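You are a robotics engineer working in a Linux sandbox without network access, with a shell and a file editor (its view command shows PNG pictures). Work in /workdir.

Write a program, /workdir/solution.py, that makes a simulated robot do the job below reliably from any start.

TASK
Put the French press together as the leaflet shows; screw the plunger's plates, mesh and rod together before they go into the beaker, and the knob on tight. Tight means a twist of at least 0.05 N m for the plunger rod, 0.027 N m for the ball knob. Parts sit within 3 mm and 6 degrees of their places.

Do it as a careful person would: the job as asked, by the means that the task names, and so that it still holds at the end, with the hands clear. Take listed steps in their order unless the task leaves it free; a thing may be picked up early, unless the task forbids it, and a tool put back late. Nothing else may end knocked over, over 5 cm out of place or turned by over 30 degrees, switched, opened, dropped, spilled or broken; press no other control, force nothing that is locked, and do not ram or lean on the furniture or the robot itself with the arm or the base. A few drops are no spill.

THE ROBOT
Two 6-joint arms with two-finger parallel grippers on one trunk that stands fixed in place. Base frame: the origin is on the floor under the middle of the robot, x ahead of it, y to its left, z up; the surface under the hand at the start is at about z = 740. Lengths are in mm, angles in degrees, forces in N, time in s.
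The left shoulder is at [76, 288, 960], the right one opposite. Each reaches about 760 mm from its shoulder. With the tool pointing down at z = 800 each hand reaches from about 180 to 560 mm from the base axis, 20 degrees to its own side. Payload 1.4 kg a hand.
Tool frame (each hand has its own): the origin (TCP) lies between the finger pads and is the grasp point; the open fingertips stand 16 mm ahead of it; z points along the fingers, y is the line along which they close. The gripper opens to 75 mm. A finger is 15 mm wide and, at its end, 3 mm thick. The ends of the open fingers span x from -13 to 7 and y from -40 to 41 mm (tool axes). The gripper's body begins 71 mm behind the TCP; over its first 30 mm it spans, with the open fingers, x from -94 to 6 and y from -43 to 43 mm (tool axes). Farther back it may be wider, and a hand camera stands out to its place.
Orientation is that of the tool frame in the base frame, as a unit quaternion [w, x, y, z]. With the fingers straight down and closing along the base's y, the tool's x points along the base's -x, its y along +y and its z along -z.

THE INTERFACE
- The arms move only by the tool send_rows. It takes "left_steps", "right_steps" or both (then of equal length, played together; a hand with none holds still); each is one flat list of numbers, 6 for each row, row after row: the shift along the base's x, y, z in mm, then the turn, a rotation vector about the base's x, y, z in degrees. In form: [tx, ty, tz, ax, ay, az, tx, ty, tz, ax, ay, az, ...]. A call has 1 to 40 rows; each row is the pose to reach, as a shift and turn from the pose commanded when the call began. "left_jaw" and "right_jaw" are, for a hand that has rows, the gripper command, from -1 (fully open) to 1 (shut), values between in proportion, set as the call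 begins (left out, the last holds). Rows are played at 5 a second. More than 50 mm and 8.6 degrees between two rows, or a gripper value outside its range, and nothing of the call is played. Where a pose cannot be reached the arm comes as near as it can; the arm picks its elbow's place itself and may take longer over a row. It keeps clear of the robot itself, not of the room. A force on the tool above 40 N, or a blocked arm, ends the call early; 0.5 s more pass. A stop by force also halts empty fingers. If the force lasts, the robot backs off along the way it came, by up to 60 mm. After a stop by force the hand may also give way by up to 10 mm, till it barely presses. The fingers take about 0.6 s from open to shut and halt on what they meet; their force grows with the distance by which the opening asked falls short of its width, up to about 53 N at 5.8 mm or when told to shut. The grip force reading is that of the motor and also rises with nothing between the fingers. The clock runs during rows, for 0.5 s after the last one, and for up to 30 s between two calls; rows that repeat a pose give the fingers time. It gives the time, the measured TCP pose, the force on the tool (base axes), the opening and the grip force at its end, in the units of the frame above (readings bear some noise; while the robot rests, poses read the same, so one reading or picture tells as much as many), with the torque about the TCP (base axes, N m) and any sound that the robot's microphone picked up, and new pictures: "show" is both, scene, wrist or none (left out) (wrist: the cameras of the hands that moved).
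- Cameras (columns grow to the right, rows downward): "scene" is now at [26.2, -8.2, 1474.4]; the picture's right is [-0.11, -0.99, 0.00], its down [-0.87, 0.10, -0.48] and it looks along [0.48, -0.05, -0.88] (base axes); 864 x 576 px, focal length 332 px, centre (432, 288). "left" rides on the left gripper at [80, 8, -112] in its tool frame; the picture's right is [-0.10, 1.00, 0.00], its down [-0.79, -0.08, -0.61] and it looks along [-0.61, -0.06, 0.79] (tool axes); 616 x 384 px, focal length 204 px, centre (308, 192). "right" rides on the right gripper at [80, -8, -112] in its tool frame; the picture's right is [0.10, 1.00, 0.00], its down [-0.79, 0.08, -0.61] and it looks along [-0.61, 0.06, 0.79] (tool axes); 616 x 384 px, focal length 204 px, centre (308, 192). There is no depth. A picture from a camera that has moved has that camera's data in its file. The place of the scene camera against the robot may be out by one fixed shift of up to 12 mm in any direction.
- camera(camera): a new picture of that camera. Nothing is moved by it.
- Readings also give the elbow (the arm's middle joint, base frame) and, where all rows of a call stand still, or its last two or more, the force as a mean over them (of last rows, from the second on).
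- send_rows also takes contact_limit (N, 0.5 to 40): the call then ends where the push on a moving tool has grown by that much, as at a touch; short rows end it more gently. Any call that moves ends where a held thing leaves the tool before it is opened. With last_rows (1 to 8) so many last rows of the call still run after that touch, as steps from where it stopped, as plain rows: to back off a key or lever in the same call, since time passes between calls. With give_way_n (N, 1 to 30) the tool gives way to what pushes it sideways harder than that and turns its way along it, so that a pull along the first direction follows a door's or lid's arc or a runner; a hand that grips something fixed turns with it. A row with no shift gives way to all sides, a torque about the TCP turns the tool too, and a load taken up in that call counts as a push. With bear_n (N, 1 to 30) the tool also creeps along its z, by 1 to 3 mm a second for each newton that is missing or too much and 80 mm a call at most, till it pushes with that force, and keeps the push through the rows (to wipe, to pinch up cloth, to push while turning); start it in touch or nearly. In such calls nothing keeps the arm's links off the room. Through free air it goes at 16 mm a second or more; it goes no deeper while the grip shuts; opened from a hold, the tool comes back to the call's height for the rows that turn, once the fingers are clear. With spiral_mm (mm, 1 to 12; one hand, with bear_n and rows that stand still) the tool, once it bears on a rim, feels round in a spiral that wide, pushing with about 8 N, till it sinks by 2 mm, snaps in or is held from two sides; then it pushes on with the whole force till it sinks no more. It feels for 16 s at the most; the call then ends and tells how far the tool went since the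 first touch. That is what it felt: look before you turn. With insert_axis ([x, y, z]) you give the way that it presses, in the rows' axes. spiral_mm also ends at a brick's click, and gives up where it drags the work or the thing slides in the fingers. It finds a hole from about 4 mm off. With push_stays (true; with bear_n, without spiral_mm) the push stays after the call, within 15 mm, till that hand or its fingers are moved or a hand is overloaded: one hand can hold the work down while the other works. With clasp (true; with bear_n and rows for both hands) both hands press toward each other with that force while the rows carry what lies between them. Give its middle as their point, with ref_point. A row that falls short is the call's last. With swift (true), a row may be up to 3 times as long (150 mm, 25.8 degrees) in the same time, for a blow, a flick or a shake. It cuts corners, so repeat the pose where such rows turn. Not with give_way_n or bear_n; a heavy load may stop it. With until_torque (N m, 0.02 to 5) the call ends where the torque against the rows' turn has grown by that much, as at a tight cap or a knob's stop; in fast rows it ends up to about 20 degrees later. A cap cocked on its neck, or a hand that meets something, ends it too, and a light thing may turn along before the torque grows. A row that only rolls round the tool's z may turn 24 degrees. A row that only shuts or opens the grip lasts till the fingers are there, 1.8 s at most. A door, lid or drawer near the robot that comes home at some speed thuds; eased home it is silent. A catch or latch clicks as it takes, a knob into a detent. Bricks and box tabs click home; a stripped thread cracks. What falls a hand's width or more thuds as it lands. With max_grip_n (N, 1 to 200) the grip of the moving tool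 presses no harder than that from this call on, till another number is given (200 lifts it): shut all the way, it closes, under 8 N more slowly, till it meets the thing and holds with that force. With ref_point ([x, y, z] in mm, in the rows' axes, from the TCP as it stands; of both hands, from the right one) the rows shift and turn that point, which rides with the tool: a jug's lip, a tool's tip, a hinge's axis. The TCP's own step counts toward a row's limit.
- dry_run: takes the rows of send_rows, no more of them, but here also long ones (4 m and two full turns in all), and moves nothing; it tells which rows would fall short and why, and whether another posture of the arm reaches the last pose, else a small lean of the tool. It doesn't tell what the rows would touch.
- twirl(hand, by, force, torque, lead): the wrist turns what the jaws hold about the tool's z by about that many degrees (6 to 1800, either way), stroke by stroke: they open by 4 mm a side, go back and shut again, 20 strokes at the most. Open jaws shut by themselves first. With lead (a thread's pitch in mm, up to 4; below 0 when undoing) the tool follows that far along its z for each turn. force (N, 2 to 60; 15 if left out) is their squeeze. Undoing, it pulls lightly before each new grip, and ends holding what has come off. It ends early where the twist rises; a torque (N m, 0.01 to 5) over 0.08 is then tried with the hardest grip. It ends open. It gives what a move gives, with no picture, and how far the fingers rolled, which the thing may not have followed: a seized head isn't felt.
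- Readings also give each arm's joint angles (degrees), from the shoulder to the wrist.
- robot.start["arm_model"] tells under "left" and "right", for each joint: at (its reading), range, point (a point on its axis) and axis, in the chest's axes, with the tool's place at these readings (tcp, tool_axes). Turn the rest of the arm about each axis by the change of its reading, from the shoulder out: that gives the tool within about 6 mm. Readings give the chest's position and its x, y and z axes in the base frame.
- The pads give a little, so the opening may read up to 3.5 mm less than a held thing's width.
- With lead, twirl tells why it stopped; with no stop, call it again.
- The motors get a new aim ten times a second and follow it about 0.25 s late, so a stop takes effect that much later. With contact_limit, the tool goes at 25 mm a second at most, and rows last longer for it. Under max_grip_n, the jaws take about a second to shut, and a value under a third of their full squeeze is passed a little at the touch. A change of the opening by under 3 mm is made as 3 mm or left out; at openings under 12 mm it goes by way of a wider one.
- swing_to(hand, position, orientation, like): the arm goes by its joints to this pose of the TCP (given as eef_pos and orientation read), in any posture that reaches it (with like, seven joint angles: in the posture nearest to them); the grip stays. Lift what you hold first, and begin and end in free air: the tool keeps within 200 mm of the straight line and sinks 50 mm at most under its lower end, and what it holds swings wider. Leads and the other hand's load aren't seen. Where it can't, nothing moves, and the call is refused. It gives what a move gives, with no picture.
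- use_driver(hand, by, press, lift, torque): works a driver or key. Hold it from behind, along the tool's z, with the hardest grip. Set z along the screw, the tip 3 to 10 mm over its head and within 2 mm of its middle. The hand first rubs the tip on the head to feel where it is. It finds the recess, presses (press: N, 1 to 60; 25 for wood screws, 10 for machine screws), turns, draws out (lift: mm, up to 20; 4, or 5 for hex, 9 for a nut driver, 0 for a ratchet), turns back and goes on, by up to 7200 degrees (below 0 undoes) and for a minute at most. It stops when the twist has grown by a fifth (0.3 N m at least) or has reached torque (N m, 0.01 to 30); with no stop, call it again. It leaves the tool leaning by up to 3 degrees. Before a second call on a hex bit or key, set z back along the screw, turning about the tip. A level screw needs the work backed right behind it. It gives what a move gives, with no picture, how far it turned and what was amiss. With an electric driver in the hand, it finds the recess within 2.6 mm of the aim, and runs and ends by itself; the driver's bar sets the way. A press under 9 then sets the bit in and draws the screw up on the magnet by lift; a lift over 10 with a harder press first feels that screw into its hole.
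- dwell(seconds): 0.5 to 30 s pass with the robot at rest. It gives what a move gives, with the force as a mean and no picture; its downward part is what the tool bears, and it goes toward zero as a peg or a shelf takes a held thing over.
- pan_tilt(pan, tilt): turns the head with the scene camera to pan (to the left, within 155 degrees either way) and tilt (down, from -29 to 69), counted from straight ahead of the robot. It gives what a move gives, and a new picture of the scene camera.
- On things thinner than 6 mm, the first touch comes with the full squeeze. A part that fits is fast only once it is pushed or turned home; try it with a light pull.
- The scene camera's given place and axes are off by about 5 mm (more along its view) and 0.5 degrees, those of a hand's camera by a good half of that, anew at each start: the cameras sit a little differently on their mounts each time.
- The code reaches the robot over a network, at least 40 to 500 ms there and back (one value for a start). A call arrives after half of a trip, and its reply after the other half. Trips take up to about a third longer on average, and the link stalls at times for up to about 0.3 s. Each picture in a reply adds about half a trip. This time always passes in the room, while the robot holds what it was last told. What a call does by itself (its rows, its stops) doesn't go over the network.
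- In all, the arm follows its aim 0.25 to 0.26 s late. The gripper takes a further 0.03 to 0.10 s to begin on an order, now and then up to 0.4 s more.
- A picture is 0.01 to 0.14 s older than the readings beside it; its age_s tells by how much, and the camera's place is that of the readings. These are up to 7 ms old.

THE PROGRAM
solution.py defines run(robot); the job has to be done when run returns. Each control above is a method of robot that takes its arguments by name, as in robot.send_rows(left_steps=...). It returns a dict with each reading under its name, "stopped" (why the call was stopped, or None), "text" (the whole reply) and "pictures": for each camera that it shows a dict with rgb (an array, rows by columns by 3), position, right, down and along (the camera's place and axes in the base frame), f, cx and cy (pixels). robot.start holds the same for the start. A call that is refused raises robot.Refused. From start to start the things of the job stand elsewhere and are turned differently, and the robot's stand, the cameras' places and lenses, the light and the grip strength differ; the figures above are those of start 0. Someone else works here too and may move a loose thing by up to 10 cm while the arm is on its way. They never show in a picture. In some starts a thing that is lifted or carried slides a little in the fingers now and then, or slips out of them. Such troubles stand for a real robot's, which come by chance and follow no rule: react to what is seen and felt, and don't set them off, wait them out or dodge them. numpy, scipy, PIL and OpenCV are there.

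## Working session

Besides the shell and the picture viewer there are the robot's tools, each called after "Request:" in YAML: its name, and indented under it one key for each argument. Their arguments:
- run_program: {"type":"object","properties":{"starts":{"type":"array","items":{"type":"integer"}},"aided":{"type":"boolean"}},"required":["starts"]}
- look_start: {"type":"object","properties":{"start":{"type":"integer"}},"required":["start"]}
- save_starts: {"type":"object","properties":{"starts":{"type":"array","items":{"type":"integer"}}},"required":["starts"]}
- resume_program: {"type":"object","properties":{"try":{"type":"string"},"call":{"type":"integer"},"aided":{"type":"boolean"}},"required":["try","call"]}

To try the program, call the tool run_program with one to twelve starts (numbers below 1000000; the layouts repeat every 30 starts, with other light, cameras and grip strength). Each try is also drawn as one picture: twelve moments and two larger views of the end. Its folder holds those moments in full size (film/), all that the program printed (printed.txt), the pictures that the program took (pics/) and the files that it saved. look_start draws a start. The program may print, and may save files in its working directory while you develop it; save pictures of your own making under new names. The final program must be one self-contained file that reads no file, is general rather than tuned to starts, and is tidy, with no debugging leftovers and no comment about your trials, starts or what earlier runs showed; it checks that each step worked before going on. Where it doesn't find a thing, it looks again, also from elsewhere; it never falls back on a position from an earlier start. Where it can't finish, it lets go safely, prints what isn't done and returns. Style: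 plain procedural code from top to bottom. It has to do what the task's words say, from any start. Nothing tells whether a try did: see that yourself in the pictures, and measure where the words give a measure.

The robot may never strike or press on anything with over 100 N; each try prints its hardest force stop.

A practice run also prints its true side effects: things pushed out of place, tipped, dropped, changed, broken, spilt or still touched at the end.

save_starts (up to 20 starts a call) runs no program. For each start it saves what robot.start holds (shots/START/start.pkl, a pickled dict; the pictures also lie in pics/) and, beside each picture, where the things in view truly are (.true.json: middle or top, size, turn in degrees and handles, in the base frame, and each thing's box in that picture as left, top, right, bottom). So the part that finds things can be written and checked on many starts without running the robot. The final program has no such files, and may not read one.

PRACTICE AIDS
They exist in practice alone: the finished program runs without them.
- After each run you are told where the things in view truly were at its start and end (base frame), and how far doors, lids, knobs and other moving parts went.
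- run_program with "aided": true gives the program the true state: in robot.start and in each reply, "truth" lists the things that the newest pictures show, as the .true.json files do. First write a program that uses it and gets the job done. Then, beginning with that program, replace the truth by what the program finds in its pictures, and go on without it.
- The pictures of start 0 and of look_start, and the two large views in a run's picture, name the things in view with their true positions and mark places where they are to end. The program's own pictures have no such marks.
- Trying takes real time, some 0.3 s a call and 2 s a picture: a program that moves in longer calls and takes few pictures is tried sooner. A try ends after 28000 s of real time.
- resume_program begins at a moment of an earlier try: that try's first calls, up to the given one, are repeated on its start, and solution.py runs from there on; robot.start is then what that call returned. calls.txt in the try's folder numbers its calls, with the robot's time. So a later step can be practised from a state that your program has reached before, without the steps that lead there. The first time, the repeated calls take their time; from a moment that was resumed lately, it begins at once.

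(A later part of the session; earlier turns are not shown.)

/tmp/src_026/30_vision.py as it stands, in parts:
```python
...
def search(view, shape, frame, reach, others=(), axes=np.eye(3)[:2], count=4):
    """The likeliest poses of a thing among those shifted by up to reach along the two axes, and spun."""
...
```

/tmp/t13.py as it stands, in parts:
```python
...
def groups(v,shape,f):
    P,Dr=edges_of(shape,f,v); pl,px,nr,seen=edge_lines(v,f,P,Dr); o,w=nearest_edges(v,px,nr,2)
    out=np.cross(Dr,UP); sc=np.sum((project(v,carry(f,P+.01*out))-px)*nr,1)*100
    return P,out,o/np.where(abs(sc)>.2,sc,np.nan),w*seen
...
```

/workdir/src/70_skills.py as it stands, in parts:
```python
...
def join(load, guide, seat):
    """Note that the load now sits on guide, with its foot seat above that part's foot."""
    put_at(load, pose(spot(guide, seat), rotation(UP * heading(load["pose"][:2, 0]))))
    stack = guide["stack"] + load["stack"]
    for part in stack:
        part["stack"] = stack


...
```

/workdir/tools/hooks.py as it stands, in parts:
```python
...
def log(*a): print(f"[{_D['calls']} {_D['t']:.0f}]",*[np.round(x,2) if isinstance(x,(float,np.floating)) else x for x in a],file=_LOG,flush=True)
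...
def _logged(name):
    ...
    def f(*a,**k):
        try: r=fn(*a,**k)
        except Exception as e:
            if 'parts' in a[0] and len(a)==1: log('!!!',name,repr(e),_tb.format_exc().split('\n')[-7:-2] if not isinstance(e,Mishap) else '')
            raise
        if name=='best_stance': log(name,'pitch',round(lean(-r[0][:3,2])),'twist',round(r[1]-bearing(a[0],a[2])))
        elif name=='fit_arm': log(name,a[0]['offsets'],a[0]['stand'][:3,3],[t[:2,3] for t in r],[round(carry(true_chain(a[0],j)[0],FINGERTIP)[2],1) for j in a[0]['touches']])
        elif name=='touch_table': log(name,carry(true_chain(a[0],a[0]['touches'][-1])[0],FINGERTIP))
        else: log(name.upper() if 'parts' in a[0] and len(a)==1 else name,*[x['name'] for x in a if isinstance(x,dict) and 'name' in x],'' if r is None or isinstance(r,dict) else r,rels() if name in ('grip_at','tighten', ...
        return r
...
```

Request:
run_program:
  starts: [0,11,12,18,22,5,16,4,9,27,28,3]
  aided: true

```text
start 0: the program ran to its end; ended at 1246 s after 561 calls; force stops 0; side effects: none; picture: runs/027_start0/film.png
truly, at the start (base frame, mm): copper frame middle [453.0, -30.0, 789.0], turned 11.0 degrees; glass beaker middle [469.0, -290.0, 806.0], turned -84.0 degrees; bottom plate middle [330.0, 288.0, 759.0], turned -91.0 degrees; mesh disc middle [420.0, 286.0, 757.0], turned -91.0 degrees; spring plate middle [418.0, 196.0, 759.0], turned -91.0 degrees; strainer collar middle [459.0, -194.0, 756.0], turned -84.0 degrees; copper lid middle [374.0, -300.0, 757.0], turned -84.0 degrees; plunger rod middle [328.0, 199.0, 821.0], turned -91.0 degrees; ball knob middle [363.0, -205.0, 757.0], turned -84.0 degrees; teal tray middle [416.0, -247.0, 747.0], turned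 -84.0 degrees; blue tray middle [374.0, 242.0, 752.0], turned -91.0 degrees
truly, at the end (base frame, mm): copper frame middle [319.0, -15.0, 789.0], turned 22.0 degrees; glass beaker middle [299.0, -23.0, 812.0], turned -39.0 degrees; mesh disc middle [300.0, -24.0, 765.0], turned 46.0 degrees; spring plate middle [299.0, -23.0, 769.0], turned 105.0 degrees; strainer collar middle [300.0, -22.0, 871.0], turned -54.0 degrees; copper lid middle [299.0, -24.0, 890.0], turned -39.0 degrees; plunger rod middle [299.0, -24.0, 849.0], turned 62.0 degrees; ball knob middle [299.0, -24.0, 930.0], turned 54.0 degrees; red napkin middle [361.0, -576.0, 756.0], its own corners [[326.0, -549.0, 741.0], [373.0, -497.0, 752.0], [459.0, -544.0, 766.0], [299.0, -671.0, 741.0]], 32% lying open; blue tray middle [374.0, 243.0, 752.0], turned -91.0 degrees; teal tray middle [416.0, -247.0, 747.0], turned -84.0 degrees
The French press is together.

start 11: the program ran to its end; ended at 1302 s after 580 calls; force stops 0; side effects: none; picture: runs/027_start11/film.png
truly, at the start (base frame, mm): copper frame middle [606.0, -9.0, 789.0], turned -118.0 degrees; glass beaker middle [598.0, -303.0, 806.0], turned -90.0 degrees; bottom plate middle [492.0, 289.0, 759.0], turned -88.0 degrees; mesh disc middle [582.0, 291.0, 757.0], turned -88.0 degrees; spring plate middle [585.0, 201.0, 759.0], turned -88.0 degrees; strainer collar middle [598.0, -207.0, 756.0], turned -90.0 degrees; copper lid middle [502.0, -303.0, 757.0], turned -90.0 degrees; plunger rod middle [495.0, 199.0, 821.0], turned -88.0 degrees; ball knob middle [502.0, -207.0, 757.0], turned -90.0 degrees; red napkin middle [511.0, -576.0, 756.0], its own corners [[476.0, -549.0, 741.0], [523.0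, -497.0, 752.0], [609.0, -544.0, 766.0], [449.0, -671.0, 741.0]], 32% lying open; teal tray middle [550.0, -255.0, 747.0], turned -90.0 degrees; blue tray middle [538.0, 245.0, 752.0], turned -88.0 degrees
truly, at the end (base frame, mm): copper frame middle [362.0, -29.0, 789.0], turned -149.0 degrees; glass beaker middle [380.0, -19.0, 812.0], turned -53.0 degrees; mesh disc middle [379.0, -20.0, 765.0], turned 170.0 degrees; spring plate middle [379.0, -20.0, 769.0], turned 165.0 degrees; strainer collar middle [379.0, -19.0, 871.0], turned -54.0 degrees; copper lid middle [378.0, -19.0, 890.0], turned -20.0 degrees; plunger rod middle [378.0, -19.0, 849.0], turned 107.0 degrees; ball knob middle [378.0, -19.0, 930.0], turned 46.0 degrees; red napkin middle [511.0, -576.0, 756.0], its own corners [[476.0, -549.0, 741.0], [523.0, -497.0, 752.0], [609.0, -544.0, 766.0], [449.0, -671.0, 741.0]], 32% lying open; teal tray middle [550.0, -255.0, 747.0], turned -90.0 degrees; blue tray middle [538.0, 245.0, 752.0], turned -89.0 degrees
The French press is together.

start 12: the program ran to its end; ended at 846 s after 441 calls; force stops 0; side effects: press rod is still touched; picture: runs/027_start12/film.png
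truly, at the start (base frame, mm): copper frame middle [477.0, -176.0, 789.0], turned -55.0 degrees; glass beaker middle [442.0, -436.0, 806.0], turned -89.0 degrees; bottom plate middle [405.0, 140.0, 759.0], turned -90.0 degrees; mesh disc middle [495.0, 140.0, 757.0], turned -90.0 degrees; spring plate middle [495.0, 50.0, 759.0], turned -90.0 degrees; strainer collar middle [440.0, -340.0, 756.0], turned -89.0 degrees; copper lid middle [346.0, -438.0, 757.0], turned -89.0 degrees; plunger rod middle [405.0, 50.0, 821.0], turned -90.0 degrees; ball knob middle [344.0, -342.0, 757.0], turned -89.0 degrees; teal tray middle [393.0, -389.0, 747.0], turned -89.0 degrees; blue tray middle [450.0, 95.0, 752.0], turned -90.0 degrees
truly, at the end (base frame, mm): copper frame middle [314.0, -51.0, 789.0], turned -29.0 degrees; glass beaker middle [295.0, -41.0, 812.0], turned -23.0 degrees; bottom plate middle [296.0, -40.0, 769.0], turned 8.0 degrees; mesh disc middle [296.0, -41.0, 765.0], turned 63.0 degrees; spring plate middle [296.0, -41.0, 769.0], turned 73.0 degrees; strainer collar middle [440.0, -340.0, 756.0], turned -89.0 degrees; copper lid middle [346.0, -438.0, 757.0], turned -89.0 degrees; plunger rod middle [296.0, -41.0, 849.0], turned 4.0 degrees; ball knob middle [344.0, -342.0, 757.0], turned -89.0 degrees; blue tray middle [450.0, 95.0, 752.0], turned -90.0 degrees; teal tray middle [393.0, -389.0, 747.0], turned -89.0 degrees; red napkin middle [411.0, -726.0, 756.0], its own corners [[376.0, -699.0, 741.0], [423.0, -647.0, 752.0], [509.0, -695.0, 766.0], [349.0, -822.0, 741.0]], 32% lying open
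the rod doesn't go home
the rod doesn't go home
the rod doesn't go home
Not done: the plunger in the beaker; the collar in the beaker; the lid on the collar; the knob on the rod; screwing the knob tight

start 18: the program ran to its end; ended at 477 s after 208 calls; force stops 1, the hardest at 40 N; side effects: none; picture: runs/027_start18/film.png
truly, at the start (base frame, mm): copper frame middle [521.0, -35.0, 789.0], turned -149.0 degrees; glass beaker middle [491.0, -360.0, 806.0], turned -97.0 degrees; bottom plate middle [405.0, 240.0, 759.0], turned -90.0 degrees; mesh disc middle [495.0, 240.0, 757.0], turned -90.0 degrees; spring plate middle [495.0, 150.0, 759.0], turned -90.0 degrees; strainer collar middle [502.0, -265.0, 756.0], turned -97.0 degrees; copper lid middle [395.0, -349.0, 757.0], turned -97.0 degrees; plunger rod middle [405.0, 150.0, 821.0], turned -90.0 degrees; ball knob middle [406.0, -253.0, 757.0], turned -97.0 degrees; red napkin middle [411.0, -626.0, 756.0], its own corners [[376.0, -599.0, 741.0], [423.0, -547.0, 752.0], [509.0, -594.0, 766.0], [349.0, -721.0, 741.0]], 32% lying open; teal tray middle [448.0, -307.0, 747.0], turned -97.0 degrees; blue tray middle [450.0, 195.0, 752.0], turned -90.0 degrees
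truly, at the end (base frame, mm): copper frame middle [282.0, -44.0, 789.0], turned -135.0 degrees; glass beaker middle [298.0, -29.0, 812.0], turned -40.0 degrees; bottom plate middle [381.0, 245.0, 759.0], turned -87.0 degrees; spring plate middle [495.0, 150.0, 759.0], turned -90.0 degrees; strainer collar middle [502.0, -265.0, 756.0], turned -97.0 degrees; copper lid middle [395.0, -349.0, 757.0], turned -97.0 degrees; plunger rod middle [401.0, 143.0, 822.0], turned -96.0 degrees; ball knob middle [406.0, -253.0, 757.0], turned -97.0 degrees; blue tray middle [450.0, 195.0, 752.0], turned -90.0 degrees; red napkin middle [411.0, -626.0, 756.0], its own corners [[376.0, -599.0, 741.0], [423.0, -547.0, 752.0], [509.0, -594.0, 766.0], [349.0, -721.0, 741.0]], 32% lying open; teal tray middle [448.0, -307.0, 747.0], turned -97.0 degrees
the left arm was stopped: stopped in row 7 (left hand): the force on the tool passed its limit at 40 N (the readings are from after the stop); the commanded pose is now the measured one
the mesh can't be gripped
the mesh can't be gripped
Not done: the mesh on the bottom plate; the spring plate on the mesh; the rod on the stud; screwing the rod tight; the plunger in the beaker; the collar in the beaker; the lid on the collar; the knob on the rod; screwing the knob tight

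start 22: the program ran to its end; ended at 901 s after 478 calls; force stops 0; side effects: press rod is still touched; picture: runs/027_start22/film.png
truly, at the start (base frame, mm): copper frame middle [384.0, -141.0, 789.0], turned 159.0 degrees; glass beaker middle [426.0, -401.0, 806.0], turned -83.0 degrees; bottom plate middle [355.0, 190.0, 759.0], turned -90.0 degrees; mesh disc middle [445.0, 190.0, 757.0], turned -90.0 degrees; spring plate middle [445.0, 100.0, 759.0], turned -90.0 degrees; strainer collar middle [414.0, -305.0, 756.0], turned -83.0 degrees; copper lid middle [330.0, -412.0, 757.0], turned -83.0 degrees; plunger rod middle [355.0, 100.0, 821.0], turned -90.0 degrees; ball knob middle [319.0, -317.0, 757.0], turned -83.0 degrees; teal tray middle [372.0, -359.0, 747.0], turned -83.0 degrees; blue tray middle [400.0, 145.0, 752.0], turned -90.0 degrees
truly, at the end (base frame, mm): copper frame middle [291.0, -26.0, 793.0], turned 180.0 degrees; glass beaker middle [315.0, -27.0, 815.0], turned -24.0 degrees; bottom plate middle [318.0, -27.0, 849.0], turned -24.0 degrees; mesh disc middle [318.0, -28.0, 845.0], turned 46.0 degrees; spring plate middle [319.0, -27.0, 849.0], turned 12.0 degrees; strainer collar middle [414.0, -305.0, 756.0], turned -83.0 degrees; copper lid middle [330.0, -412.0, 757.0], turned -83.0 degrees; plunger rod middle [320.0, -34.0, 930.0], turned -27.0 degrees; ball knob middle [319.0, -317.0, 757.0], turned -83.0 degrees; teal tray middle [372.0, -359.0, 747.0], turned -83.0 degrees; blue tray middle [400.0, 145.0, 752.0], turned -90.0 degrees; red napkin middle [361.0, -676.0, 756.0], its own corners [[326.0, -649.0, 741.0], [373.0, -597.0, 752.0], [459.0, -645.0, 766.0], [299.0, -772.0, 741.0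]], 32% lying open
the left hand doesn't reach [316. -30. 984.]
the left hand doesn't reach [319. -30. 984.]
the left hand doesn't reach [319. -30. 984.]
Not done: the plunger in the beaker; the collar in the beaker; the lid on the collar; the knob on the rod; screwing the knob tight

start 5: the program ran to its end; ended at 473 s after 235 calls; force stops 0; side effects: press rod is still touched; picture: runs/027_start5/film.png
truly, at the start (base frame, mm): copper frame middle [497.0, -15.0, 789.0], turned 102.0 degrees; glass beaker middle [469.0, -375.0, 806.0], turned -126.0 degrees; bottom plate middle [405.0, 240.0, 759.0], turned -90.0 degrees; mesh disc middle [495.0, 240.0, 757.0], turned -90.0 degrees; spring plate middle [495.0, 150.0, 759.0], turned -90.0 degrees; strainer collar middle [525.0, -297.0, 756.0], turned -126.0 degrees; copper lid middle [391.0, -319.0, 757.0], turned -126.0 degrees; plunger rod middle [405.0, 150.0, 821.0], turned -90.0 degrees; ball knob middle [447.0, -241.0, 757.0], turned -126.0 degrees; teal tray middle [458.0, -308.0, 747.0], turned -126.0 degrees; blue tray middle [450.0, 195.0, 752.0], turned -90.0 degrees
truly, at the end (base frame, mm): copper frame middle [296.0, -11.0, 789.0], turned 125.0 degrees; glass beaker middle [308.0, -29.0, 812.0], turned -67.0 degrees; mesh disc middle [403.0, 240.0, 755.0], turned -92.0 degrees; spring plate middle [405.0, 239.0, 759.0], turned -35.0 degrees; strainer collar middle [525.0, -297.0, 756.0], turned -126.0 degrees; copper lid middle [391.0, -319.0, 757.0], turned -126.0 degrees; plunger rod middle [400.0, 239.0, 862.0], turned -77.0 degrees; ball knob middle [447.0, -241.0, 757.0], turned -126.0 degrees; blue tray middle [450.0, 194.0, 752.0], turned -90.0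 degrees; red napkin middle [411.0, -626.0, 756.0], its own corners [[376.0, -599.0, 741.0], [423.0, -547.0, 752.0], [509.0, -595.0, 766.0], [349.0, -722.0, 741.0]], 32% lying open; teal tray middle [458.0, -308.0, 747.0], turned -126.0 degrees
the rod doesn't meet the stud
the rod doesn't meet the stud
the rod doesn't meet the stud
Not done: the rod on the stud; screwing the rod tight; the plunger in the beaker; the collar in the beaker; the lid on the collar; the knob on the rod; screwing the knob tight

start 16: the program ran to its end; ended at 945 s after 547 calls; force stops 0; side effects: none; picture: runs/027_start16/film.png
truly, at the start (base frame, mm): copper frame middle [568.0, 74.0, 789.0], turned 113.0 degrees; glass beaker middle [569.0, -238.0, 806.0], turned -92.0 degrees; bottom plate middle [475.0, 342.0, 759.0], turned -92.0 degrees; mesh disc middle [565.0, 339.0, 757.0], turned -92.0 degrees; spring plate middle [562.0, 249.0, 759.0], turned -92.0 degrees; strainer collar middle [572.0, -143.0, 756.0], turned -92.0 degrees; copper lid middle [473.0, -235.0, 757.0], turned -92.0 degrees; plunger rod middle [472.0, 252.0, 821.0], turned -92.0 degrees; ball knob middle [476.0, -140.0, 757.0], turned -92.0 degrees; red napkin middle [461.0, -526.0, 756.0], its own corners [[426.0, -499.0, 741.0], [473.0, -447.0, 752.0], [559.0, -495.0, 766.0], [399.0, -622.0, 741.0]], 32% lying open; blue tray middle [519.0, 295.0, 752.0], turned -92.0 degrees; teal tray middle [522.0, -189.0, 747.0], turned -92.0 degrees
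truly, at the end (base frame, mm): copper frame middle [333.0, 5.0, 789.0], turned 107.0 degrees; glass beaker middle [338.0, -16.0, 812.0], turned -53.0 degrees; bottom plate middle [489.0, 340.0, 759.0], turned 37.0 degrees; mesh disc middle [490.0, 340.0, 755.0], turned 113.0 degrees; spring plate middle [490.0, 340.0, 759.0], turned 110.0 degrees; strainer collar middle [572.0, -143.0, 756.0], turned -92.0 degrees; copper lid middle [473.0, -235.0, 757.0], turned -92.0 degrees; plunger rod middle [489.0, 340.0, 839.0], turned 38.0 degrees; ball knob middle [476.0, -140.0, 757.0], turned -92.0 degrees; blue tray middle [518.0, 295.0, 752.0], turned -92.0 degrees; red napkin middle [461.0, -526.0, 756.0], its own corners [[426.0, -499.0, 741.0], [473.0, -447.0, 752.0], [559.0, -495.0, 766.0], [399.0, -622.0, 741.0]], 32% lying open; leaflet middle [793.0, 81.0, 873.0], turned -81.0 degrees; teal tray middle [522.0, -189.0, 747.0], turned -92.0 degrees
the left hand doesn't reach [480. 363. 933.]
the left hand doesn't reach [485. 359. 933.]
the left hand doesn't reach [489. 352. 924.]
Not done: screwing the rod tight; the plunger in the beaker; the collar in the beaker; the lid on the collar; the knob on the rod; screwing the knob tight

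start 4: the program ran to its end; ended at 873 s after 453 calls; force stops 0; side effects: press knob is still touched; picture: runs/027_start4/film.png
truly, at the start (base frame, mm): copper frame middle [570.0, 16.0, 789.0], turned -14.0 degrees; glass beaker middle [576.0, -262.0, 806.0], turned -98.0 degrees; bottom plate middle [432.0, 341.0, 759.0], turned -90.0 degrees; mesh disc middle [522.0, 342.0, 757.0], turned -90.0 degrees; spring plate middle [522.0, 252.0, 759.0], turned -90.0 degrees; strainer collar middle [590.0, -167.0, 756.0], turned -98.0 degrees; copper lid middle [481.0, -248.0, 757.0], turned -98.0 degrees; plunger rod middle [432.0, 251.0, 821.0], turned -90.0 degrees; ball knob middle [495.0, -153.0, 757.0], turned -98.0 degrees; red napkin middle [461.0, -526.0, 756.0], its own corners [[426.0, -499.0, 741.0], [473.0, -447.0, 752.0], [559.0, -495.0, 766.0], [399.0, -622.0, 741.0]], 32% lying open; blue tray middle [477.0, 296.0, 752.0], turned -90.0 degrees; teal tray middle [536.0, -207.0, 747.0], turned -98.0 degrees
truly, at the end (base frame, mm): copper frame middle [365.0, -22.0, 789.0], turned -17.0 degrees; glass beaker middle [345.0, -16.0, 812.0], turned -57.0 degrees; bottom plate middle [344.0, -15.0, 769.0], turned -18.0 degrees; mesh disc middle [345.0, -15.0, 765.0], turned -17.0 degrees; spring plate middle [344.0, -15.0, 769.0], turned 38.0 degrees; strainer collar middle [344.0, -16.0, 871.0], turned -67.0 degrees; copper lid middle [344.0, -16.0, 890.0], turned -61.0 degrees; plunger rod middle [344.0, -15.0, 849.0], turned -19.0 degrees; ball knob middle [344.0, -14.0, 987.0], turned -71.0 degrees; blue tray middle [477.0, 297.0, 752.0], turned -90.0 degrees; teal tray middle [536.0, -207.0, 747.0], turned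 -98.0 degrees
the right hand doesn't reach [343. -11. 952.]
the right hand doesn't reach [ 341.  -13. 1014.]
the right hand doesn't reach [ 341.  -13. 1010.]
Not done: the knob on the rod; screwing the knob tight

start 9: the program ran to its end; ended at 421 s after 234 calls; force stops 0; side effects: none; picture: runs/027_start9/film.png
truly, at the start (base frame, mm): copper frame middle [513.0, -117.0, 789.0], turned -140.0 degrees; glass beaker middle [435.0, -425.0, 806.0], turned -121.0 degrees; bottom plate middle [412.0, 187.0, 759.0], turned -87.0 degrees; mesh disc middle [502.0, 191.0, 757.0], turned -87.0 degrees; spring plate middle [506.0, 101.0, 759.0], turned -87.0 degrees; strainer collar middle [484.0, -342.0, 756.0], turned -121.0 degrees; copper lid middle [353.0, -375.0, 757.0], turned -121.0 degrees; plunger rod middle [416.0, 97.0, 821.0], turned -87.0 degrees; ball knob middle [402.0, -293.0, 757.0], turned -121.0 degrees; blue tray middle [459.0, 144.0, 752.0], turned -87.0 degrees; teal tray middle [418.0, -359.0, 747.0], turned -121.0 degrees
truly, at the end (base frame, mm): copper frame middle [288.0, -41.0, 789.0], turned -116.0 degrees; glass beaker middle [297.0, -22.0, 812.0], turned -54.0 degrees; bottom plate middle [412.0, 188.0, 759.0], turned -87.0 degrees; mesh disc middle [413.0, 189.0, 755.0], turned -31.0 degrees; spring plate middle [412.0, 188.0, 759.0], turned -51.0 degrees; strainer collar middle [484.0, -342.0, 756.0], turned -121.0 degrees; copper lid middle [353.0, -375.0, 757.0], turned -121.0 degrees; plunger rod middle [339.0, 247.0, 753.0], turned -107.0 degrees; ball knob middle [402.0, -293.0, 757.0], turned -121.0 degrees; blue tray middle [459.0, 144.0, 752.0], turned -87.0 degrees; teal tray middle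 [418.0, -359.0, 747.0], turned -121.0 degrees; red napkin middle [411.0, -676.0, 756.0], its own corners [[376.0, -649.0, 741.0], [423.0, -597.0, 752.0], [509.0, -645.0, 766.0], [349.0, -772.0, 741.0]], 32% lying open
the fingers missed the rod
the fingers missed the rod
the fingers missed the rod
Not done: screwing the rod tight; the plunger in the beaker; the collar in the beaker; the lid on the collar; the knob on the rod; screwing the knob tight

start 27: the program ran to its end; ended at 925 s after 494 calls; force stops 0; side effects: press collar is still touched; press lid is still touched; picture: runs/027_start27/film.png
truly, at the start (base frame, mm): copper frame middle [531.0, 46.0, 789.0], turned 81.0 degrees; glass beaker middle [426.0, -315.0, 806.0], turned -114.0 degrees; bottom plate middle [405.0, 290.0, 759.0], turned -90.0 degrees; mesh disc middle [495.0, 290.0, 757.0], turned -90.0 degrees; spring plate middle [495.0, 200.0, 759.0], turned -90.0 degrees; strainer collar middle [465.0, -227.0, 756.0], turned -114.0 degrees; copper lid middle [338.0, -276.0, 757.0], turned -114.0 degrees; plunger rod middle [405.0, 200.0, 821.0], turned -90.0 degrees; ball knob middle [377.0, -188.0, 757.0], turned -114.0 degrees; teal tray middle [401.0, -251.0, 747.0], turned -114.0 degrees; blue tray middle [450.0, 245.0, 752.0], turned -90.0 degrees
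truly, at the end (base frame, mm): copper frame middle [310.0, 4.0, 789.0], turned 61.0 degrees; glass beaker middle [300.0, -15.0, 813.0], turned -62.0 degrees; mesh disc middle [299.0, -14.0, 765.0], turned -10.0 degrees; spring plate middle [299.0, -14.0, 769.0], turned 45.0 degrees; strainer collar middle [300.0, -16.0, 872.0], turned -74.0 degrees; copper lid middle [299.0, -14.0, 895.0], turned -67.0 degrees; plunger rod middle [298.0, -15.0, 849.0], turned -2.0 degrees; ball knob middle [377.0, -188.0, 757.0], turned -114.0 degrees; teal tray middle [401.0, -251.0, 747.0], turned -114.0 degrees; blue tray middle [450.0, 246.0, 752.0], turned -90.0 degrees
the lid doesn't go home
the lid doesn't go home
the lid doesn't go home
Not done: the lid on the collar; the knob on the rod; screwing the knob tight

start 28: the program ran to its end; ended at 1115 s after 516 calls; force stops 0; side effects: press beaker is still touched; press collar is still touched; picture: runs/027_start28/film.png
truly, at the start (base frame, mm): copper frame middle [578.0, -28.0, 789.0], turned -58.0 degrees; glass beaker middle [589.0, -285.0, 806.0], turned -86.0 degrees; bottom plate middle [473.0, 291.0, 759.0], turned -90.0 degrees; mesh disc middle [563.0, 290.0, 757.0], turned -90.0 degrees; spring plate middle [562.0, 200.0, 759.0], turned -90.0 degrees; strainer collar middle [583.0, -189.0, 756.0], turned -86.0 degrees; copper lid middle [493.0, -291.0, 757.0], turned -86.0 degrees; plunger rod middle [472.0, 201.0, 821.0], turned -90.0 degrees; ball knob middle [487.0, -195.0, 757.0], turned -86.0 degrees; red napkin middle [511.0, -576.0, 756.0], its own corners [[476.0, -549.0, 741.0], [523.0, -497.0, 752.0], [609.0, -544.0, 766.0], [449.0, -671.0, 741.0]], 32%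 lying open; blue tray middle [518.0, 245.0, 752.0], turned -90.0 degrees
truly, at the end (base frame, mm): copper frame middle [387.0, -53.0, 789.0], turned -60.0 degrees; glass beaker middle [378.0, -35.0, 812.0], turned -48.0 degrees; bottom plate middle [378.0, -36.0, 769.0], turned -4.0 degrees; mesh disc middle [378.0, -35.0, 765.0], turned 52.0 degrees; spring plate middle [378.0, -36.0, 769.0], turned 50.0 degrees; strainer collar middle [378.0, -34.0, 876.0], turned -59.0 degrees; copper lid middle [493.0, -291.0, 757.0], turned -86.0 degrees; plunger rod middle [379.0, -36.0, 849.0], turned -8.0 degrees; ball knob middle [487.0, -195.0, 757.0], turned -86.0 degrees; teal tray middle [538.0, -240.0, 747.0], turned -86.0 degrees; blue tray middle [517.0, 246.0, 752.0], turned -90.0 degrees; leaflet middle [795.0, 39.0, 873.0], turned -93.0 degrees
the collar doesn't go home
the collar doesn't go home
the collar doesn't go home
Not done: the collar in the beaker; the lid on the collar; the knob on the rod; screwing the knob tight

start 3: the program ran to its end; ended at 1813 s after 1038 calls; force stops 0; side effects: press knob is still touched; picture: runs/027_start3/film.png
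truly, at the start (base frame, mm): copper frame middle [407.0, -31.0, 789.0], turned 70.0 degrees; glass beaker middle [486.0, -291.0, 806.0], turned -93.0 degrees; bottom plate middle [355.0, 290.0, 759.0], turned -90.0 degrees; mesh disc middle [445.0, 290.0, 757.0], turned -90.0 degrees; spring plate middle [445.0, 200.0, 759.0], turned -90.0 degrees; strainer collar middle [492.0, -195.0, 756.0], turned -93.0 degrees; copper lid middle [390.0, -285.0, 757.0], turned -93.0 degrees; plunger rod middle [355.0, 200.0, 821.0], turned -90.0 degrees; ball knob middle [396.0, -190.0, 757.0], turned -93.0 degrees; teal tray middle [441.0, -240.0, 747.0], turned -93.0 degrees; blue tray middle [400.0, 245.0, 752.0], turned -90.0 degrees; leaflet middle [731.0, -17.0, 873.0], turned -89.0 degrees
truly, at the end (base frame, mm): copper frame middle [307.0, -3.0, 789.0], turned 86.0 degrees; glass beaker middle [307.0, -23.0, 812.0], turned -46.0 degrees; bottom plate middle [307.0, -22.0, 769.0], turned -6.0 degrees; mesh disc middle [306.0, -22.0, 765.0], turned -21.0 degrees; spring plate middle [307.0, -22.0, 769.0], turned 34.0 degrees; strainer collar middle [307.0, -23.0, 871.0], turned -58.0 degrees; copper lid middle [307.0, -22.0, 890.0], turned -50.0 degrees; plunger rod middle [307.0, -22.0, 849.0], turned -4.0 degrees; ball knob middle [307.0, -22.0, 949.0], turned -55.0 degrees; teal tray middle [441.0, -240.0, 747.0], turned -93.0 degrees; blue tray middle [400.0, 245.0, 752.0], turned -90.0 degrees; leaflet middle [731.0, -17.0, 873.0], turned -89.0 degrees
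the knob doesn't go onto the lid
the knob doesn't go onto the lid
the knob doesn't go onto the lid
Not done: the knob on the rod; screwing the knob tight
```

```bash
cd /workdir
for r in runs/027_*; do n=$(basename $r); echo "== $n"; W=140 tools/L $n | grep -E "touch_table|real" | sed 's/\[[0-9]* [0-9]*\] //; s/touch_table//' | tr '\n' ' '; echo;  W=140 tools/L $n | grep -E "fit_arm" | sed -n '2p;4p;5p;6p' | sed 's/\[[0-9]* [0-9]*\] fit_arm//; s/\[array.*)\]//; s/np.float64//g' | tr '\n' ' '; echo; done
```

```text
== 027_start0
 [330.4 40.1 738.9]  [258.6 -73.4 739.]  [299.1 -69.1 739.2]  [255.1 73. 739.7] real 1518.9 cpu 138.71 
 [0.3 0.3 0.5 4.1 -0.1 0.1] [33.6 -4.8 -2.]  []  [-0. -0.5 0.5 -1.1 0.1 -2.6] [13.1 1.6 -3.9]  []  [-0. -0.7 0.6 -1.1 0.1 -2.5] [9.4 1.8 -2.4]  [(739.9),(740)  [0.2 0.1 0.5 4.3 -0.1 0.1] [32. -4.8 -2.3]  
== 027_start11
 [408.7 -11. 740.]  [340.2 -120.3 739.9]  [381.2 -21.1 739.3]  [340. 107.7 738.8] real 1618.2 cpu 140.32 
 [0. 0.1 -0.5 2.7 0.6 -0.8] [26.2 -3.3 -6.2]  []  [-0.3 1.1 -1.6 6.4 -0.2 -3.2] [39.5 6.6 -6.6]  []  [-0.2 1.2 -1.6 6.4 -0.2 -3.2] [39.5 6.4 -6.1]  [(740),(740)  [-0. 0.2 -0.4 2.4 0.7 -0.8] [23.1 -3.2 -3.3]  [(740),(739.9 
== 027_start12
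 [303.6 77.5 740.4]  [262.1 -78.3 738.9]  [319.5 -72.2 739.2]  [256.1 71.4 740.4] real 1164.74 cpu 116.54 
 [0.6 0.6 -0.5 3.7 1.3 1.6] [21.3 -6.9 -1.4]  []  [-0.3 -0.5 -0.3 -2.8 0.2 -5.7] [6. 7.1 -5.3]  []  [-0.1 -0.3 0.3 -3.6 0.2 -5.7] [4.6 6.8 -1.1]  [(740.1),(739.  [0. 0.3 -0.7 4.3 1.4 1.7] [22. -9.4 -4.2]  
== 027_start16
 [388.1 14.8 740.6]  [296.3 -116.3 739.7]  [361.4 -38.9 739.4]  [302.5 109.9 739.2] real 1212.82 cpu 109.55 
 [0.3 -0.7 -0.5 -1.9 1.3 -3.8] [2. -3.5 -4.3]  []  [0.2 -1. 0.1 0.1 1.2 2.2] [3.9 1. -1.8]  []  [0.2 -0.7 0.2 -0.2 1.2 2.2] [5. 1. -0.1]   [0.3 -0.8 -0.3 -2.1 1.3 -3.8] [-0.6 -2.8 -2.4]  [(740),(740 
== 027_start18
 [333.5 41.7 742.]  [257.9 -74.6 741.3]  [330.3 -66.3 741.3]  [255.6 71. 741.2] real 731.85 cpu 102.27 
 [-0.2 -0.5 0.5 -0.8 0.4 -0.7] [9.2 -1.6 -0.]  []  [0. -0.6 0.1 0.3 1.2 -0.1] [11.3 3.1 -1.6]  []  [0.1 -0.1 0. 0.1 1.3 -0.] [15.5 3.2 -2.]   [0. -0.3 0.4 -0.8 0.4 -0.7] [13.2 -0.6 -1.4]  
== 027_start22
 [288.1 -29.7 740.5]  [256.2 -54. 740.1]  [283.7 6.7 738.7]  [256.1 43.6 739.1] real 1320.38 cpu 132.57 
 [-0.1 0.1 0.2 2.9 0.7 1.4] [24.9 -6.6 -2.2]  []  [-0.7 -0. -0.2 1.3 -3.5 -0.2] [17.3 -7.1 -2.4]  []  [-0.6 0.1 -0.3 1.3 -3.5 -0.2] [17.3 -7. -2.]  [(740.2),(739  [0.1 -0.1 0.3 3. 0.8 1.5] [21.9 -6.2 -1.]  [(739.8),(740.1) 
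== 027_start27
 [359.8 42.6 737.8]  [260.7 -76. 738.8]  [337.7 -59.6 739.6]  [258.1 73.7 740.7] real 1235.1 cpu 126.48 
 [0.3 0.4 -0.1 2.5 1. 4.5] [23.8 -0.5 -1.3]  []  [0.3 -1.4 1.2 -0.5 3.1 -4.4] [4.8 10.6 -0.3]  []  [0.5 -1.9 1.3 -0.3 3.1 -4.4] [-0.3 10.1 0.]  [(739.8),(740.  [0.3 0.2 -0.3 2.8 1. 4.5] [24.7 -0.3 -4.]  [(739.9),(740.1) 
== 027_start28
 [399.3 2.6 743.1]  [345.2 -118.3 741.8]  [384.6 -21. 739.9]  [344.3 105.6 739.3] real 1409.4 cpu 196.23 
 [-0.4 -0.2 -0. 1.2 -1.1 -1.3] [21.1 -0.5 -4.8]  []  [-0. -0.8 -0.6 -1.8 -0.4 -0.4] [-2. -2.3 -1.7]  []  [-0. 0.2 -1. -1.9 -0.5 -0.5] [7.8 -3.3 -2.8]  [(740.1),(739.  [-0.3 -0. 0.1 1. -1.1 -1.3] [19.8 -0.6 -2.5]  [(740),(739.9 
== 027_start3
 [319.8 52.2 739.3]  [259.4 -25.9 739.]  [278.3 -92.1 740.7]  [255.9 71.9 739.8] real 2218.58 cpu 275.55 
 [-0.4 0.2 -0.4 -1. -1.7 0.9] [18.4 4.9 -4.1]  []  [0.1 -0. 0.3 -0.6 0.5 2.3] [15.7 -0.7 -2.7]  []  [0.1 -0.1 0.4 -0.7 0.5 2.3] [12.4 -0.6 -0.7]   [-0.2 0.5 -0.2 -1.3 -1.8 0.9] [19.1 5.8 -2.3]  [(740.1),(73 
== 027_start4
 [373.7 29.9 739.]  [310. -132.3 739.3]  [365.9 -35.7 741.6]  [310.3 125.9 740.5] real 1197.85 cpu 116.82 
 [-0.3 -0.9 0.4 -0.7 -0.7 2.2] [7.9 2.2 -2.1]  []  [-0.2 0.1 -0.3 1.8 -0.3 -2.8] [20.5 4.8 -4.1]  []  [-0.1 -0.1 -0.3 1.9 -0.3 -2.8] [17.3 4.4 -3.3]  [(739.9),(7  [-0.1 -0.4 0.4 -1. -0.7 2.2] [11.2 3.4 -1.5]  [(740.1),(740 
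== 027_start5
 [335.9 45.3 738.5]  [262.4 -78.3 738.4]  [338.1 -59.6 739.9]  [264. 79.8 738.9] real 719.24 cpu 85.1 
 [-0.2 -0.3 -0.3 -3.5 -0.4 2.1] [4.8 6.3 -3.7]  []  [-0.1 0.2 0. 2.6 -0.4 1.] [28.1 0.3 -4.1]  []  [-0.1 -0. 0.2 2.5 -0.4 1.] [22.6 0.2 -1.7]   [0. -0.1 0. -3.9 -0.3 2.1] [2.8 7.6 -0.5]  [(740.1),(739.9) 
== 027_start9
 [292.2 91. 740.5]  [258.2 -73.8 740.]  [329.7 -65.2 738.9]  [255.6 73.2 739.4] real 710.4 cpu 102.13 
 [-0.3 -0.1 0.1 2.9 -0.5 0.7] [26.3 -5.6 -2.9]  []  [-0.4 -0.7 0.6 -0.6 -1.7 1.] [12.4 -3.9 -2.5]  []  [-0.3 -0.6 0.7 -0.8 -1.7 1.1] [12.9 -3.7 -1.7]  [(740),(740  [-0.3 -0.3 0. 3. -0.5 0.8] [23.4 -5.3 -2.6]  [(739.9),(740) 
```

```bash
cd /workdir && cat > tools/zsum.py <<'EOF'
import re,sys,glob,numpy as np
for r in sorted(sum((glob.glob(f'/workdir/runs/{a}*') for a in sys.argv[1:]),[])):
    L=open(r+'/log.txt').read().split('\n'); dz={}; out=[]; held=guide=None; first=None
    for l in L:
        m=re.search(r'(held|stand) ([a-z ]+) \[([^\]]*)\] m (\S+).*\| (-?\d+) (-?\d+) (-?\d+)',l)
        if m and 'NO!' not in l:
            e=[float(a)-float(b) for a,b in zip(m[3].split(),m.groups()[4:])]
            if m[1]=='held': held=(m[2],e)
            else:
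                guide=(m[2],e); k=re.search(r'dz (\S+)',l)
                if k: dz.setdefault(m[2][:4],[]).append(float(k[1]))
        if '] feel_down' in l and held and guide and held[0]!=first:
            first=held[0]; d=[a-b for a,b in zip(held[1],guide[1])]
            out.append(f"{held[0][:4]} {d[0]:+.1f} {d[1]:+.1f} {held[1][2]:+.1f}")
    print(r.split('/')[-1][4:],'|'.join(out)); print('     dz',' '.join(f"{k} {np.median(v):+.1f}" for k,v in dz.items()))
EOF
python3 tools/zsum.py 027
```

```text
start0 beak +0.2 -0.6 +1.6|mesh -0.9 -0.7 +1.9|spri -1.3 +0.4 +0.2|rod +1.2 +0.3 -0.3|coll +1.0 +0.2 +0.3|lid -0.2 -0.4 +0.7|knob +0.9 +0.6 +0.9
     dz fram -0.9 beak -0.5 mesh +1.4 bott -0.3 spri -0.8 rod -0.9 coll +0.6 lid +1.1 knob -0.8
start11 beak -0.9 -1.6 +4.4|mesh +1.3 -0.4 -1.0|spri +0.0 +0.1 +0.9|rod +0.3 -0.4 +0.3|coll -1.4 -2.0 +5.3|lid -1.7 -2.1 +4.5|knob +0.4 -0.7 +4.2
     dz fram +1.4 beak -1.3 mesh +2.3 bott +1.1 spri +0.8 rod +0.9 coll +1.6 lid +2.8 knob -2.7
start12 beak -0.4 -0.6 +1.9|mesh -0.5 +1.2 +1.3|spri -0.4 +0.5 +0.2|rod -0.2 +0.0 +1.6
     dz fram +0.3 beak -0.3 mesh +1.2 bott +0.7 spri +2.0 rod +1.6
start16 beak +0.5 -0.6 +1.8|mesh +2.4 +1.4 -1.9|spri +0.2 +0.6 +0.9|rod -0.2 -0.1 +5.1
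     dz fram +0.3 beak -0.7 mesh +2.9 bott +1.3 spri +1.3 rod +1.1
start18 beak +0.1 -0.4 +1.3|mesh -0.2 +0.4 -0.5
     dz fram -0.9 beak +0.1 mesh -0.7 bott +0.1
start22 beak +0.6 -1.2 +1.5|mesh +1.4 +0.0 +1.6|spri -0.9 -0.1 +1.0|rod +0.0 +0.0 +0.9
     dz fram -1.2 beak -1.2 mesh +2.6 bott +0.7 spri +0.3 rod -0.2
start27 beak +1.0 -0.3 -0.3|mesh -0.3 -0.1 +0.8|spri -0.2 -0.1 -0.6|rod +1.3 -0.1 -1.7|coll +1.6 +0.8 -0.5|lid +0.2 +0.1 +0.8
     dz fram -0.6 beak -0.1 mesh +2.0 bott -0.4 spri -1.4 rod -1.9 coll +1.0 lid +2.5
start28 beak -0.3 +0.8 +2.5|mesh -0.7 -0.2 +3.0|spri +0.9 +0.5 +1.6|rod +0.6 -0.3 +0.0|coll -2.6 -0.4 +1.0
     dz fram -0.4 beak +1.8 mesh +1.4 bott +0.1 spri +1.0 rod -0.2 coll -0.7
start3 beak -1.4 -2.2 +1.9|mesh +0.4 +0.3 +0.8|spri -0.5 +1.5 +0.7|rod +0.5 +0.3 -1.1|coll +0.4 -1.1 +2.4|lid -0.3 -0.6 +1.1|knob +1.4 +0.3 +8.4
     dz fram -0.5 beak -2.1 mesh +0.1 bott -0.3 spri -1.0 rod -1.1 coll +0.9 lid -0.4 knob -0.5
start4 beak +0.5 -0.4 +1.1|mesh +1.1 +0.6 +1.5|spri -1.2 +0.7 +0.4|rod +0.5 -0.4 -0.1|coll +0.5 -0.8 +3.0|lid +0.1 -0.7 +1.7
     dz fram +0.4 beak -1.6 mesh +1.6 bott +0.4 spri -0.3 rod -1.5 coll +2.0 lid +1.6 knob -0.6
start5 beak +1.0 -0.6 +2.0|mesh -0.4 -0.3 -1.9|spri -0.4 -0.3 +0.0|rod +4.1 +0.6 -25.1
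     dz fram +1.0 beak +0.3 mesh +2.1 bott -0.8 spri -1.0 rod -1.4
start9 beak +0.5 +0.3 -1.4|mesh +1.4 -1.3 +1.4|spri -0.8 -0.5 +1.0|rod +3.3 -0.4 -11.4
     dz fram -0.9 beak -2.1 mesh +1.9 bott +0.8 spri -0.5 rod -1.3
```

```bash
cd /workdir && W=175 tools/L 027_start12 | sed -n '/SCREW_ROD/,$p' | head -32; echo; W=175 tools/L 027_start22 | sed -n '/SCREW_ROD/,$p' | head -36
```

```text
[306 683] SCREW_ROD r-b -5 k-r -123 | 398 132 762 t0 y34 | 344 -342 744 t0 y-89
[306 683] best_stance pitch 12 twist 0
[307 685] v97 stand rod [393. 125.3 762.] m 0.75 156 y -147 dz 0.5 | 398 132 762 t0 y34
[308 687] v98 stand rod [393.1 125.6 762.] m 0.72 165 y -111 dz 0.5 | 398 132 762 t0 y34
[314 693] v99 stand rod [393.8 126.3 762.] m 0.66 178 y -110 dz 1.4 | 398 132 762 t0 y34
[315 695] v100 held rod [393.6 125.8 762.] m 0.83 127 in [26. -0.4 110.7] [-14.4 0.2] lean 0 op 4.4 | 397 131 762 t0 y34
[315 695] take rod 
[317 698] v101 held rod [388.7 127.7 797.5] m 0.77 127 in [26.1 -0.5 110.4] [-14.4 0.2] lean 1.2 op 4.4 | 394 133 796 t1 y34
[317 698] best_stance pitch 15 twist 0
[318 702] v102 held rod [322.4 -64. 907.] m 0.84 127 in [26.2 -0.6 109.8] [-14.6 0.3] lean 4.6 op 4.4 | 321 -55 904 t5 y7
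[318 702] v102 stand frame [291.5 -45.2 740.] m 0.61 186 y -22 dz -1 | 295 -40 740 t0 y-29
[320 704] v103 held rod [297.9 -47.4 895.1] m 0.86 127 in [26.3 -0.5 109.4] [-14.7 0.2] lean 2.9 op 4.4 | 299 -39 892 t3 y7
[320 704] v103 stand frame [290.8 -45.8 740.] m 0.59 270 y -22 dz 0.4 | 295 -40 740 t0 y-29
[326 710] v104 held rod [290.3 -43.8 897.5] m 0.87 127 in [26.4 -0.5 108.9] [-14.8 0.2] lean 1 op 4.4 | 293 -41 894 t1 y6
[326 710] v104 stand frame [292.4 -45.1 740.] m 0.59 251 y -22 dz 2.2 | 295 -40 740 t0 y-29
[330 714] v105 held rod [292.9 -44.7 897.7] m 0.87 127 in [26.6 -0.5 108.4] [-14.9 0.2] lean 1.2 op 4.4 | 295 -42 894 t1 y6
[330 714] v105 stand frame [292.8 -44.5 740.] m 0.61 254 y -22 dz 2 | 295 -40 740 t0 y-29
[340 726] feel_down frame 113.19 
[341 726] v106 held rod [293.1 -44.1 870.7] m 0.88 128 in [26.6 -0.5 108.2] [-15. 0.2] lean 2 op 4.8 | 296 -42 867 t2 y6
[341 726] thread_on frame 21.81 
[351 740] feel_down frame 24.8 
[355 744] feel_down frame 18.26 
[355 744] !!! sink_plunger Mishap("the rod doesn't go home") 
[357 747] RECOVER 
[357 747] take rod 
[359 750] v107 held rod [294.1 -43.5 830.5] m 0.69 128 in [26.7 -0.5 107.9] [-15. 0.2] lean 2.3 op 4.8 | 297 -41 826 t2 y5
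[359 750] best_stance pitch 15 twist 0
[360 752] v108 held rod [312.5 -70.4 906.3] m 0.82 128 in [26.7 -0.6 108.1] [-15. 0.2] lean 4.4 op 4.8 | 312 -61 902 t5 y5
[360 752] v108 stand frame [290.7 -45. 740.] m 0.52 180 y -22 dz 0.3 | 296 -40 740 t0 y-29
[362 754] v109 held rod [297. -49.4 895.3] m 0.84 128 in [26.6 -0.5 108.4] [-14.9 0.2] lean 3.3 op 4.8 | 298 -41 892 t4 y5
[362 754] v109 stand frame [290.7 -45.6 740.] m 0.55 269 y -22 dz -0.2 | 296 -40 740 t0 y-29
[368 760] v110 held rod [290.6 -44.2 896.1] m 0.84 128 in [26.7 -0.5 108.] [-15. 0.2] lean 1.2 op 4.8 | 295 -41 892 t1 y5

[293 690] SCREW_ROD r-b -3 k-r -86 | 334 202 762 t0 y3 | 319 -317 744 t0 y-83
[293 690] best_stance pitch 12 twist 0
[294 692] v93 stand rod [331.5 195.6 762.] m 0.81 148 y -175 dz 0.9 | 334 202 762 t0 y3
[295 694] v94 stand rod [331.4 195.9 762.] m 0.79 156 y -139 dz 0.1 | 334 202 762 t0 y3
[299 699] v95 stand rod [331.4 196.4 762.] m 0.73 170 y -102 dz 0.4 | 334 202 762 t0 y3
[300 701] v96 held rod [331.3 195.7 762.] m 0.81 122 in [21.4 0.3 111.] [-12.2 0.] lean 0 op 4.5 | 334 202 762 t0 y3
[300 701] take rod 
[302 704] v97 held rod [326.8 198.2 799.6] m 0.81 122 in [21.5 0.4 110.8] [-12.2 0.] lean 0.9 op 4.5 | 330 203 799 t1 y3
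[302 704] best_stance pitch 12 twist 0
[303 709] v98 held rod [323.4 -51.9 917.4] m 0.77 122 in [21.5 0.5 110.6] [-12.3 -0.] lean 2.8 op 4.5 | 323 -42 917 t3 y-29
[303 709] v98 stand frame [301.3 -31.1 740.] m 0.66 274 y -179 dz -1.3 | 305 -24 740 t0 y-176
[305 711] v99 held rod [300.1 -29. 898.9] m 0.75 122 in [21.5 0.4 110.5] [-12.3 0.] lean 1 op 4.5 | 303 -23 898 t1 y-30
[305 711] v99 stand frame [302.4 -31. 740.] m 0.58 242 y -179 dz -0.5 | 305 -24 740 t0 y-176
[310 716] v100 held rod [302. -31.7 894.4] m 0.76 122 in [21.5 0.4 110.5] [-12.3 -0.] lean 0.7 op 4.5 | 304 -26 894 t1 y-30
[310 716] v100 stand frame [302.6 -30.8 740.] m 0.65 253 y -179 dz -0.7 | 305 -24 740 t0 y-176
[313 719] v101 held rod [302. -32.1 897.6] m 0.77 122 in [21.5 0.4 110.5] [-12.3 0.] lean 0.5 op 4.5 | 304 -26 897 t1 y-30
[313 719] v101 stand frame [302.4 -30.7 740.] m 0.65 258 y -179 dz -0.9 | 305 -24 740 t0 y-176
[314 719] v102 held rod [302. -32. 897.7] m 0.75 122 in [21.5 0.4 110.4] [-12.3 0.] lean 0.5 op 4.5 | 304 -26 897 t1 y-30
[314 719] v102 stand frame [302.4 -30.7 740.] m 0.63 258 y -179 dz -0.5 | 305 -24 740 t0 y-176
[315 719] v103 held rod [302. -32.1 897.9] m 0.76 122 in [21.5 0.4 110.4] [-12.3 0.] lean 0.5 op 4.5 | 304 -26 897 t1 y-30
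[315 719] v103 stand frame [302.4 -30.7 740.] m 0.66 259 y -179 dz -0.9 | 305 -24 740 t0 y-176
[324 732] feel_down frame 124.47 
[327 734] v104 held rod [302.6 -32.6 899.] m 0.79 124 in [22.4 0.6 106.7] [-12.2 0.] lean 0.1 op 4.5 | 305 -28 895 t0 y-29
[327 734] v104 stand frame [302.4 -30.4 740.] m 0.64 261 y -178 dz -1.8 | 305 -24 740 t0 y-176
[329 737] v105 held rod [302.2 -31.1 895.5] m 0.8 124 in [22.2 0.5 107.4] [-12. 0.] lean 0.3 op 4.5 | 304 -27 892 t1 y-29
[329 737] v105 stand frame [303. -30.1 740.] m 0.64 259 y -178 dz -0.9 | 305 -24 740 t0 y-176
[334 742] v106 held rod [301.8 -30.5 896.] m 0.79 124 in [22.2 0.5 107.5] [-12. 0.] lean 0.4 op 4.5 | 304 -26 893 t1 y-29
[334 742] v106 stand frame [303. -30.4 740.] m 0.66 251 y -178 dz -0.8 | 305 -24 740 t0 y-176
[337 745] v107 held rod [302.3 -31.7 897.3] m 0.8 124 in [22.1 0.5 107.6] [-12. 0.] lean 0.1 op 4.5 | 304 -27 894 t0 y-29
[337 745] v107 stand frame [302.6 -30.4 740.] m 0.63 259 y -178 dz -1.1 | 305 -24 740 t0 y-176
[338 745] v108 held rod [302.8 -31.8 897.9] m 0.81 124 in [22.2 0.5 107.5] [-12. 0.] lean 0.1 op 4.5 | 305 -27 895 t0 y-29
[338 745] v108 stand frame [302.9 -30.2 740.] m 0.64 259 y -178 dz -1.6 | 305 -24 740 t0 y-176
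[345 755] feel_down frame 127.25 
[348 757] v109 held rod [303. -31.8 898.8] m 0.8 126 in [23.1 0.5 104.1] [-11.8 0.1] lean 0.2 op 4.5 | 306 -28 893 t0 y-29
[348 757] v109 stand frame [303. -30.2 740.] m 0.65 262 y -178 dz -1.6 | 305 -24 740 t0 y-176
[350 759] v110 held rod [303.4 -32.3 897.5] m 0.8 126 in [22.8 0.6 104.8] [-11.6 0.1] lean 0.2 op 4.5 | 306 -29 892 t0 y-29
```

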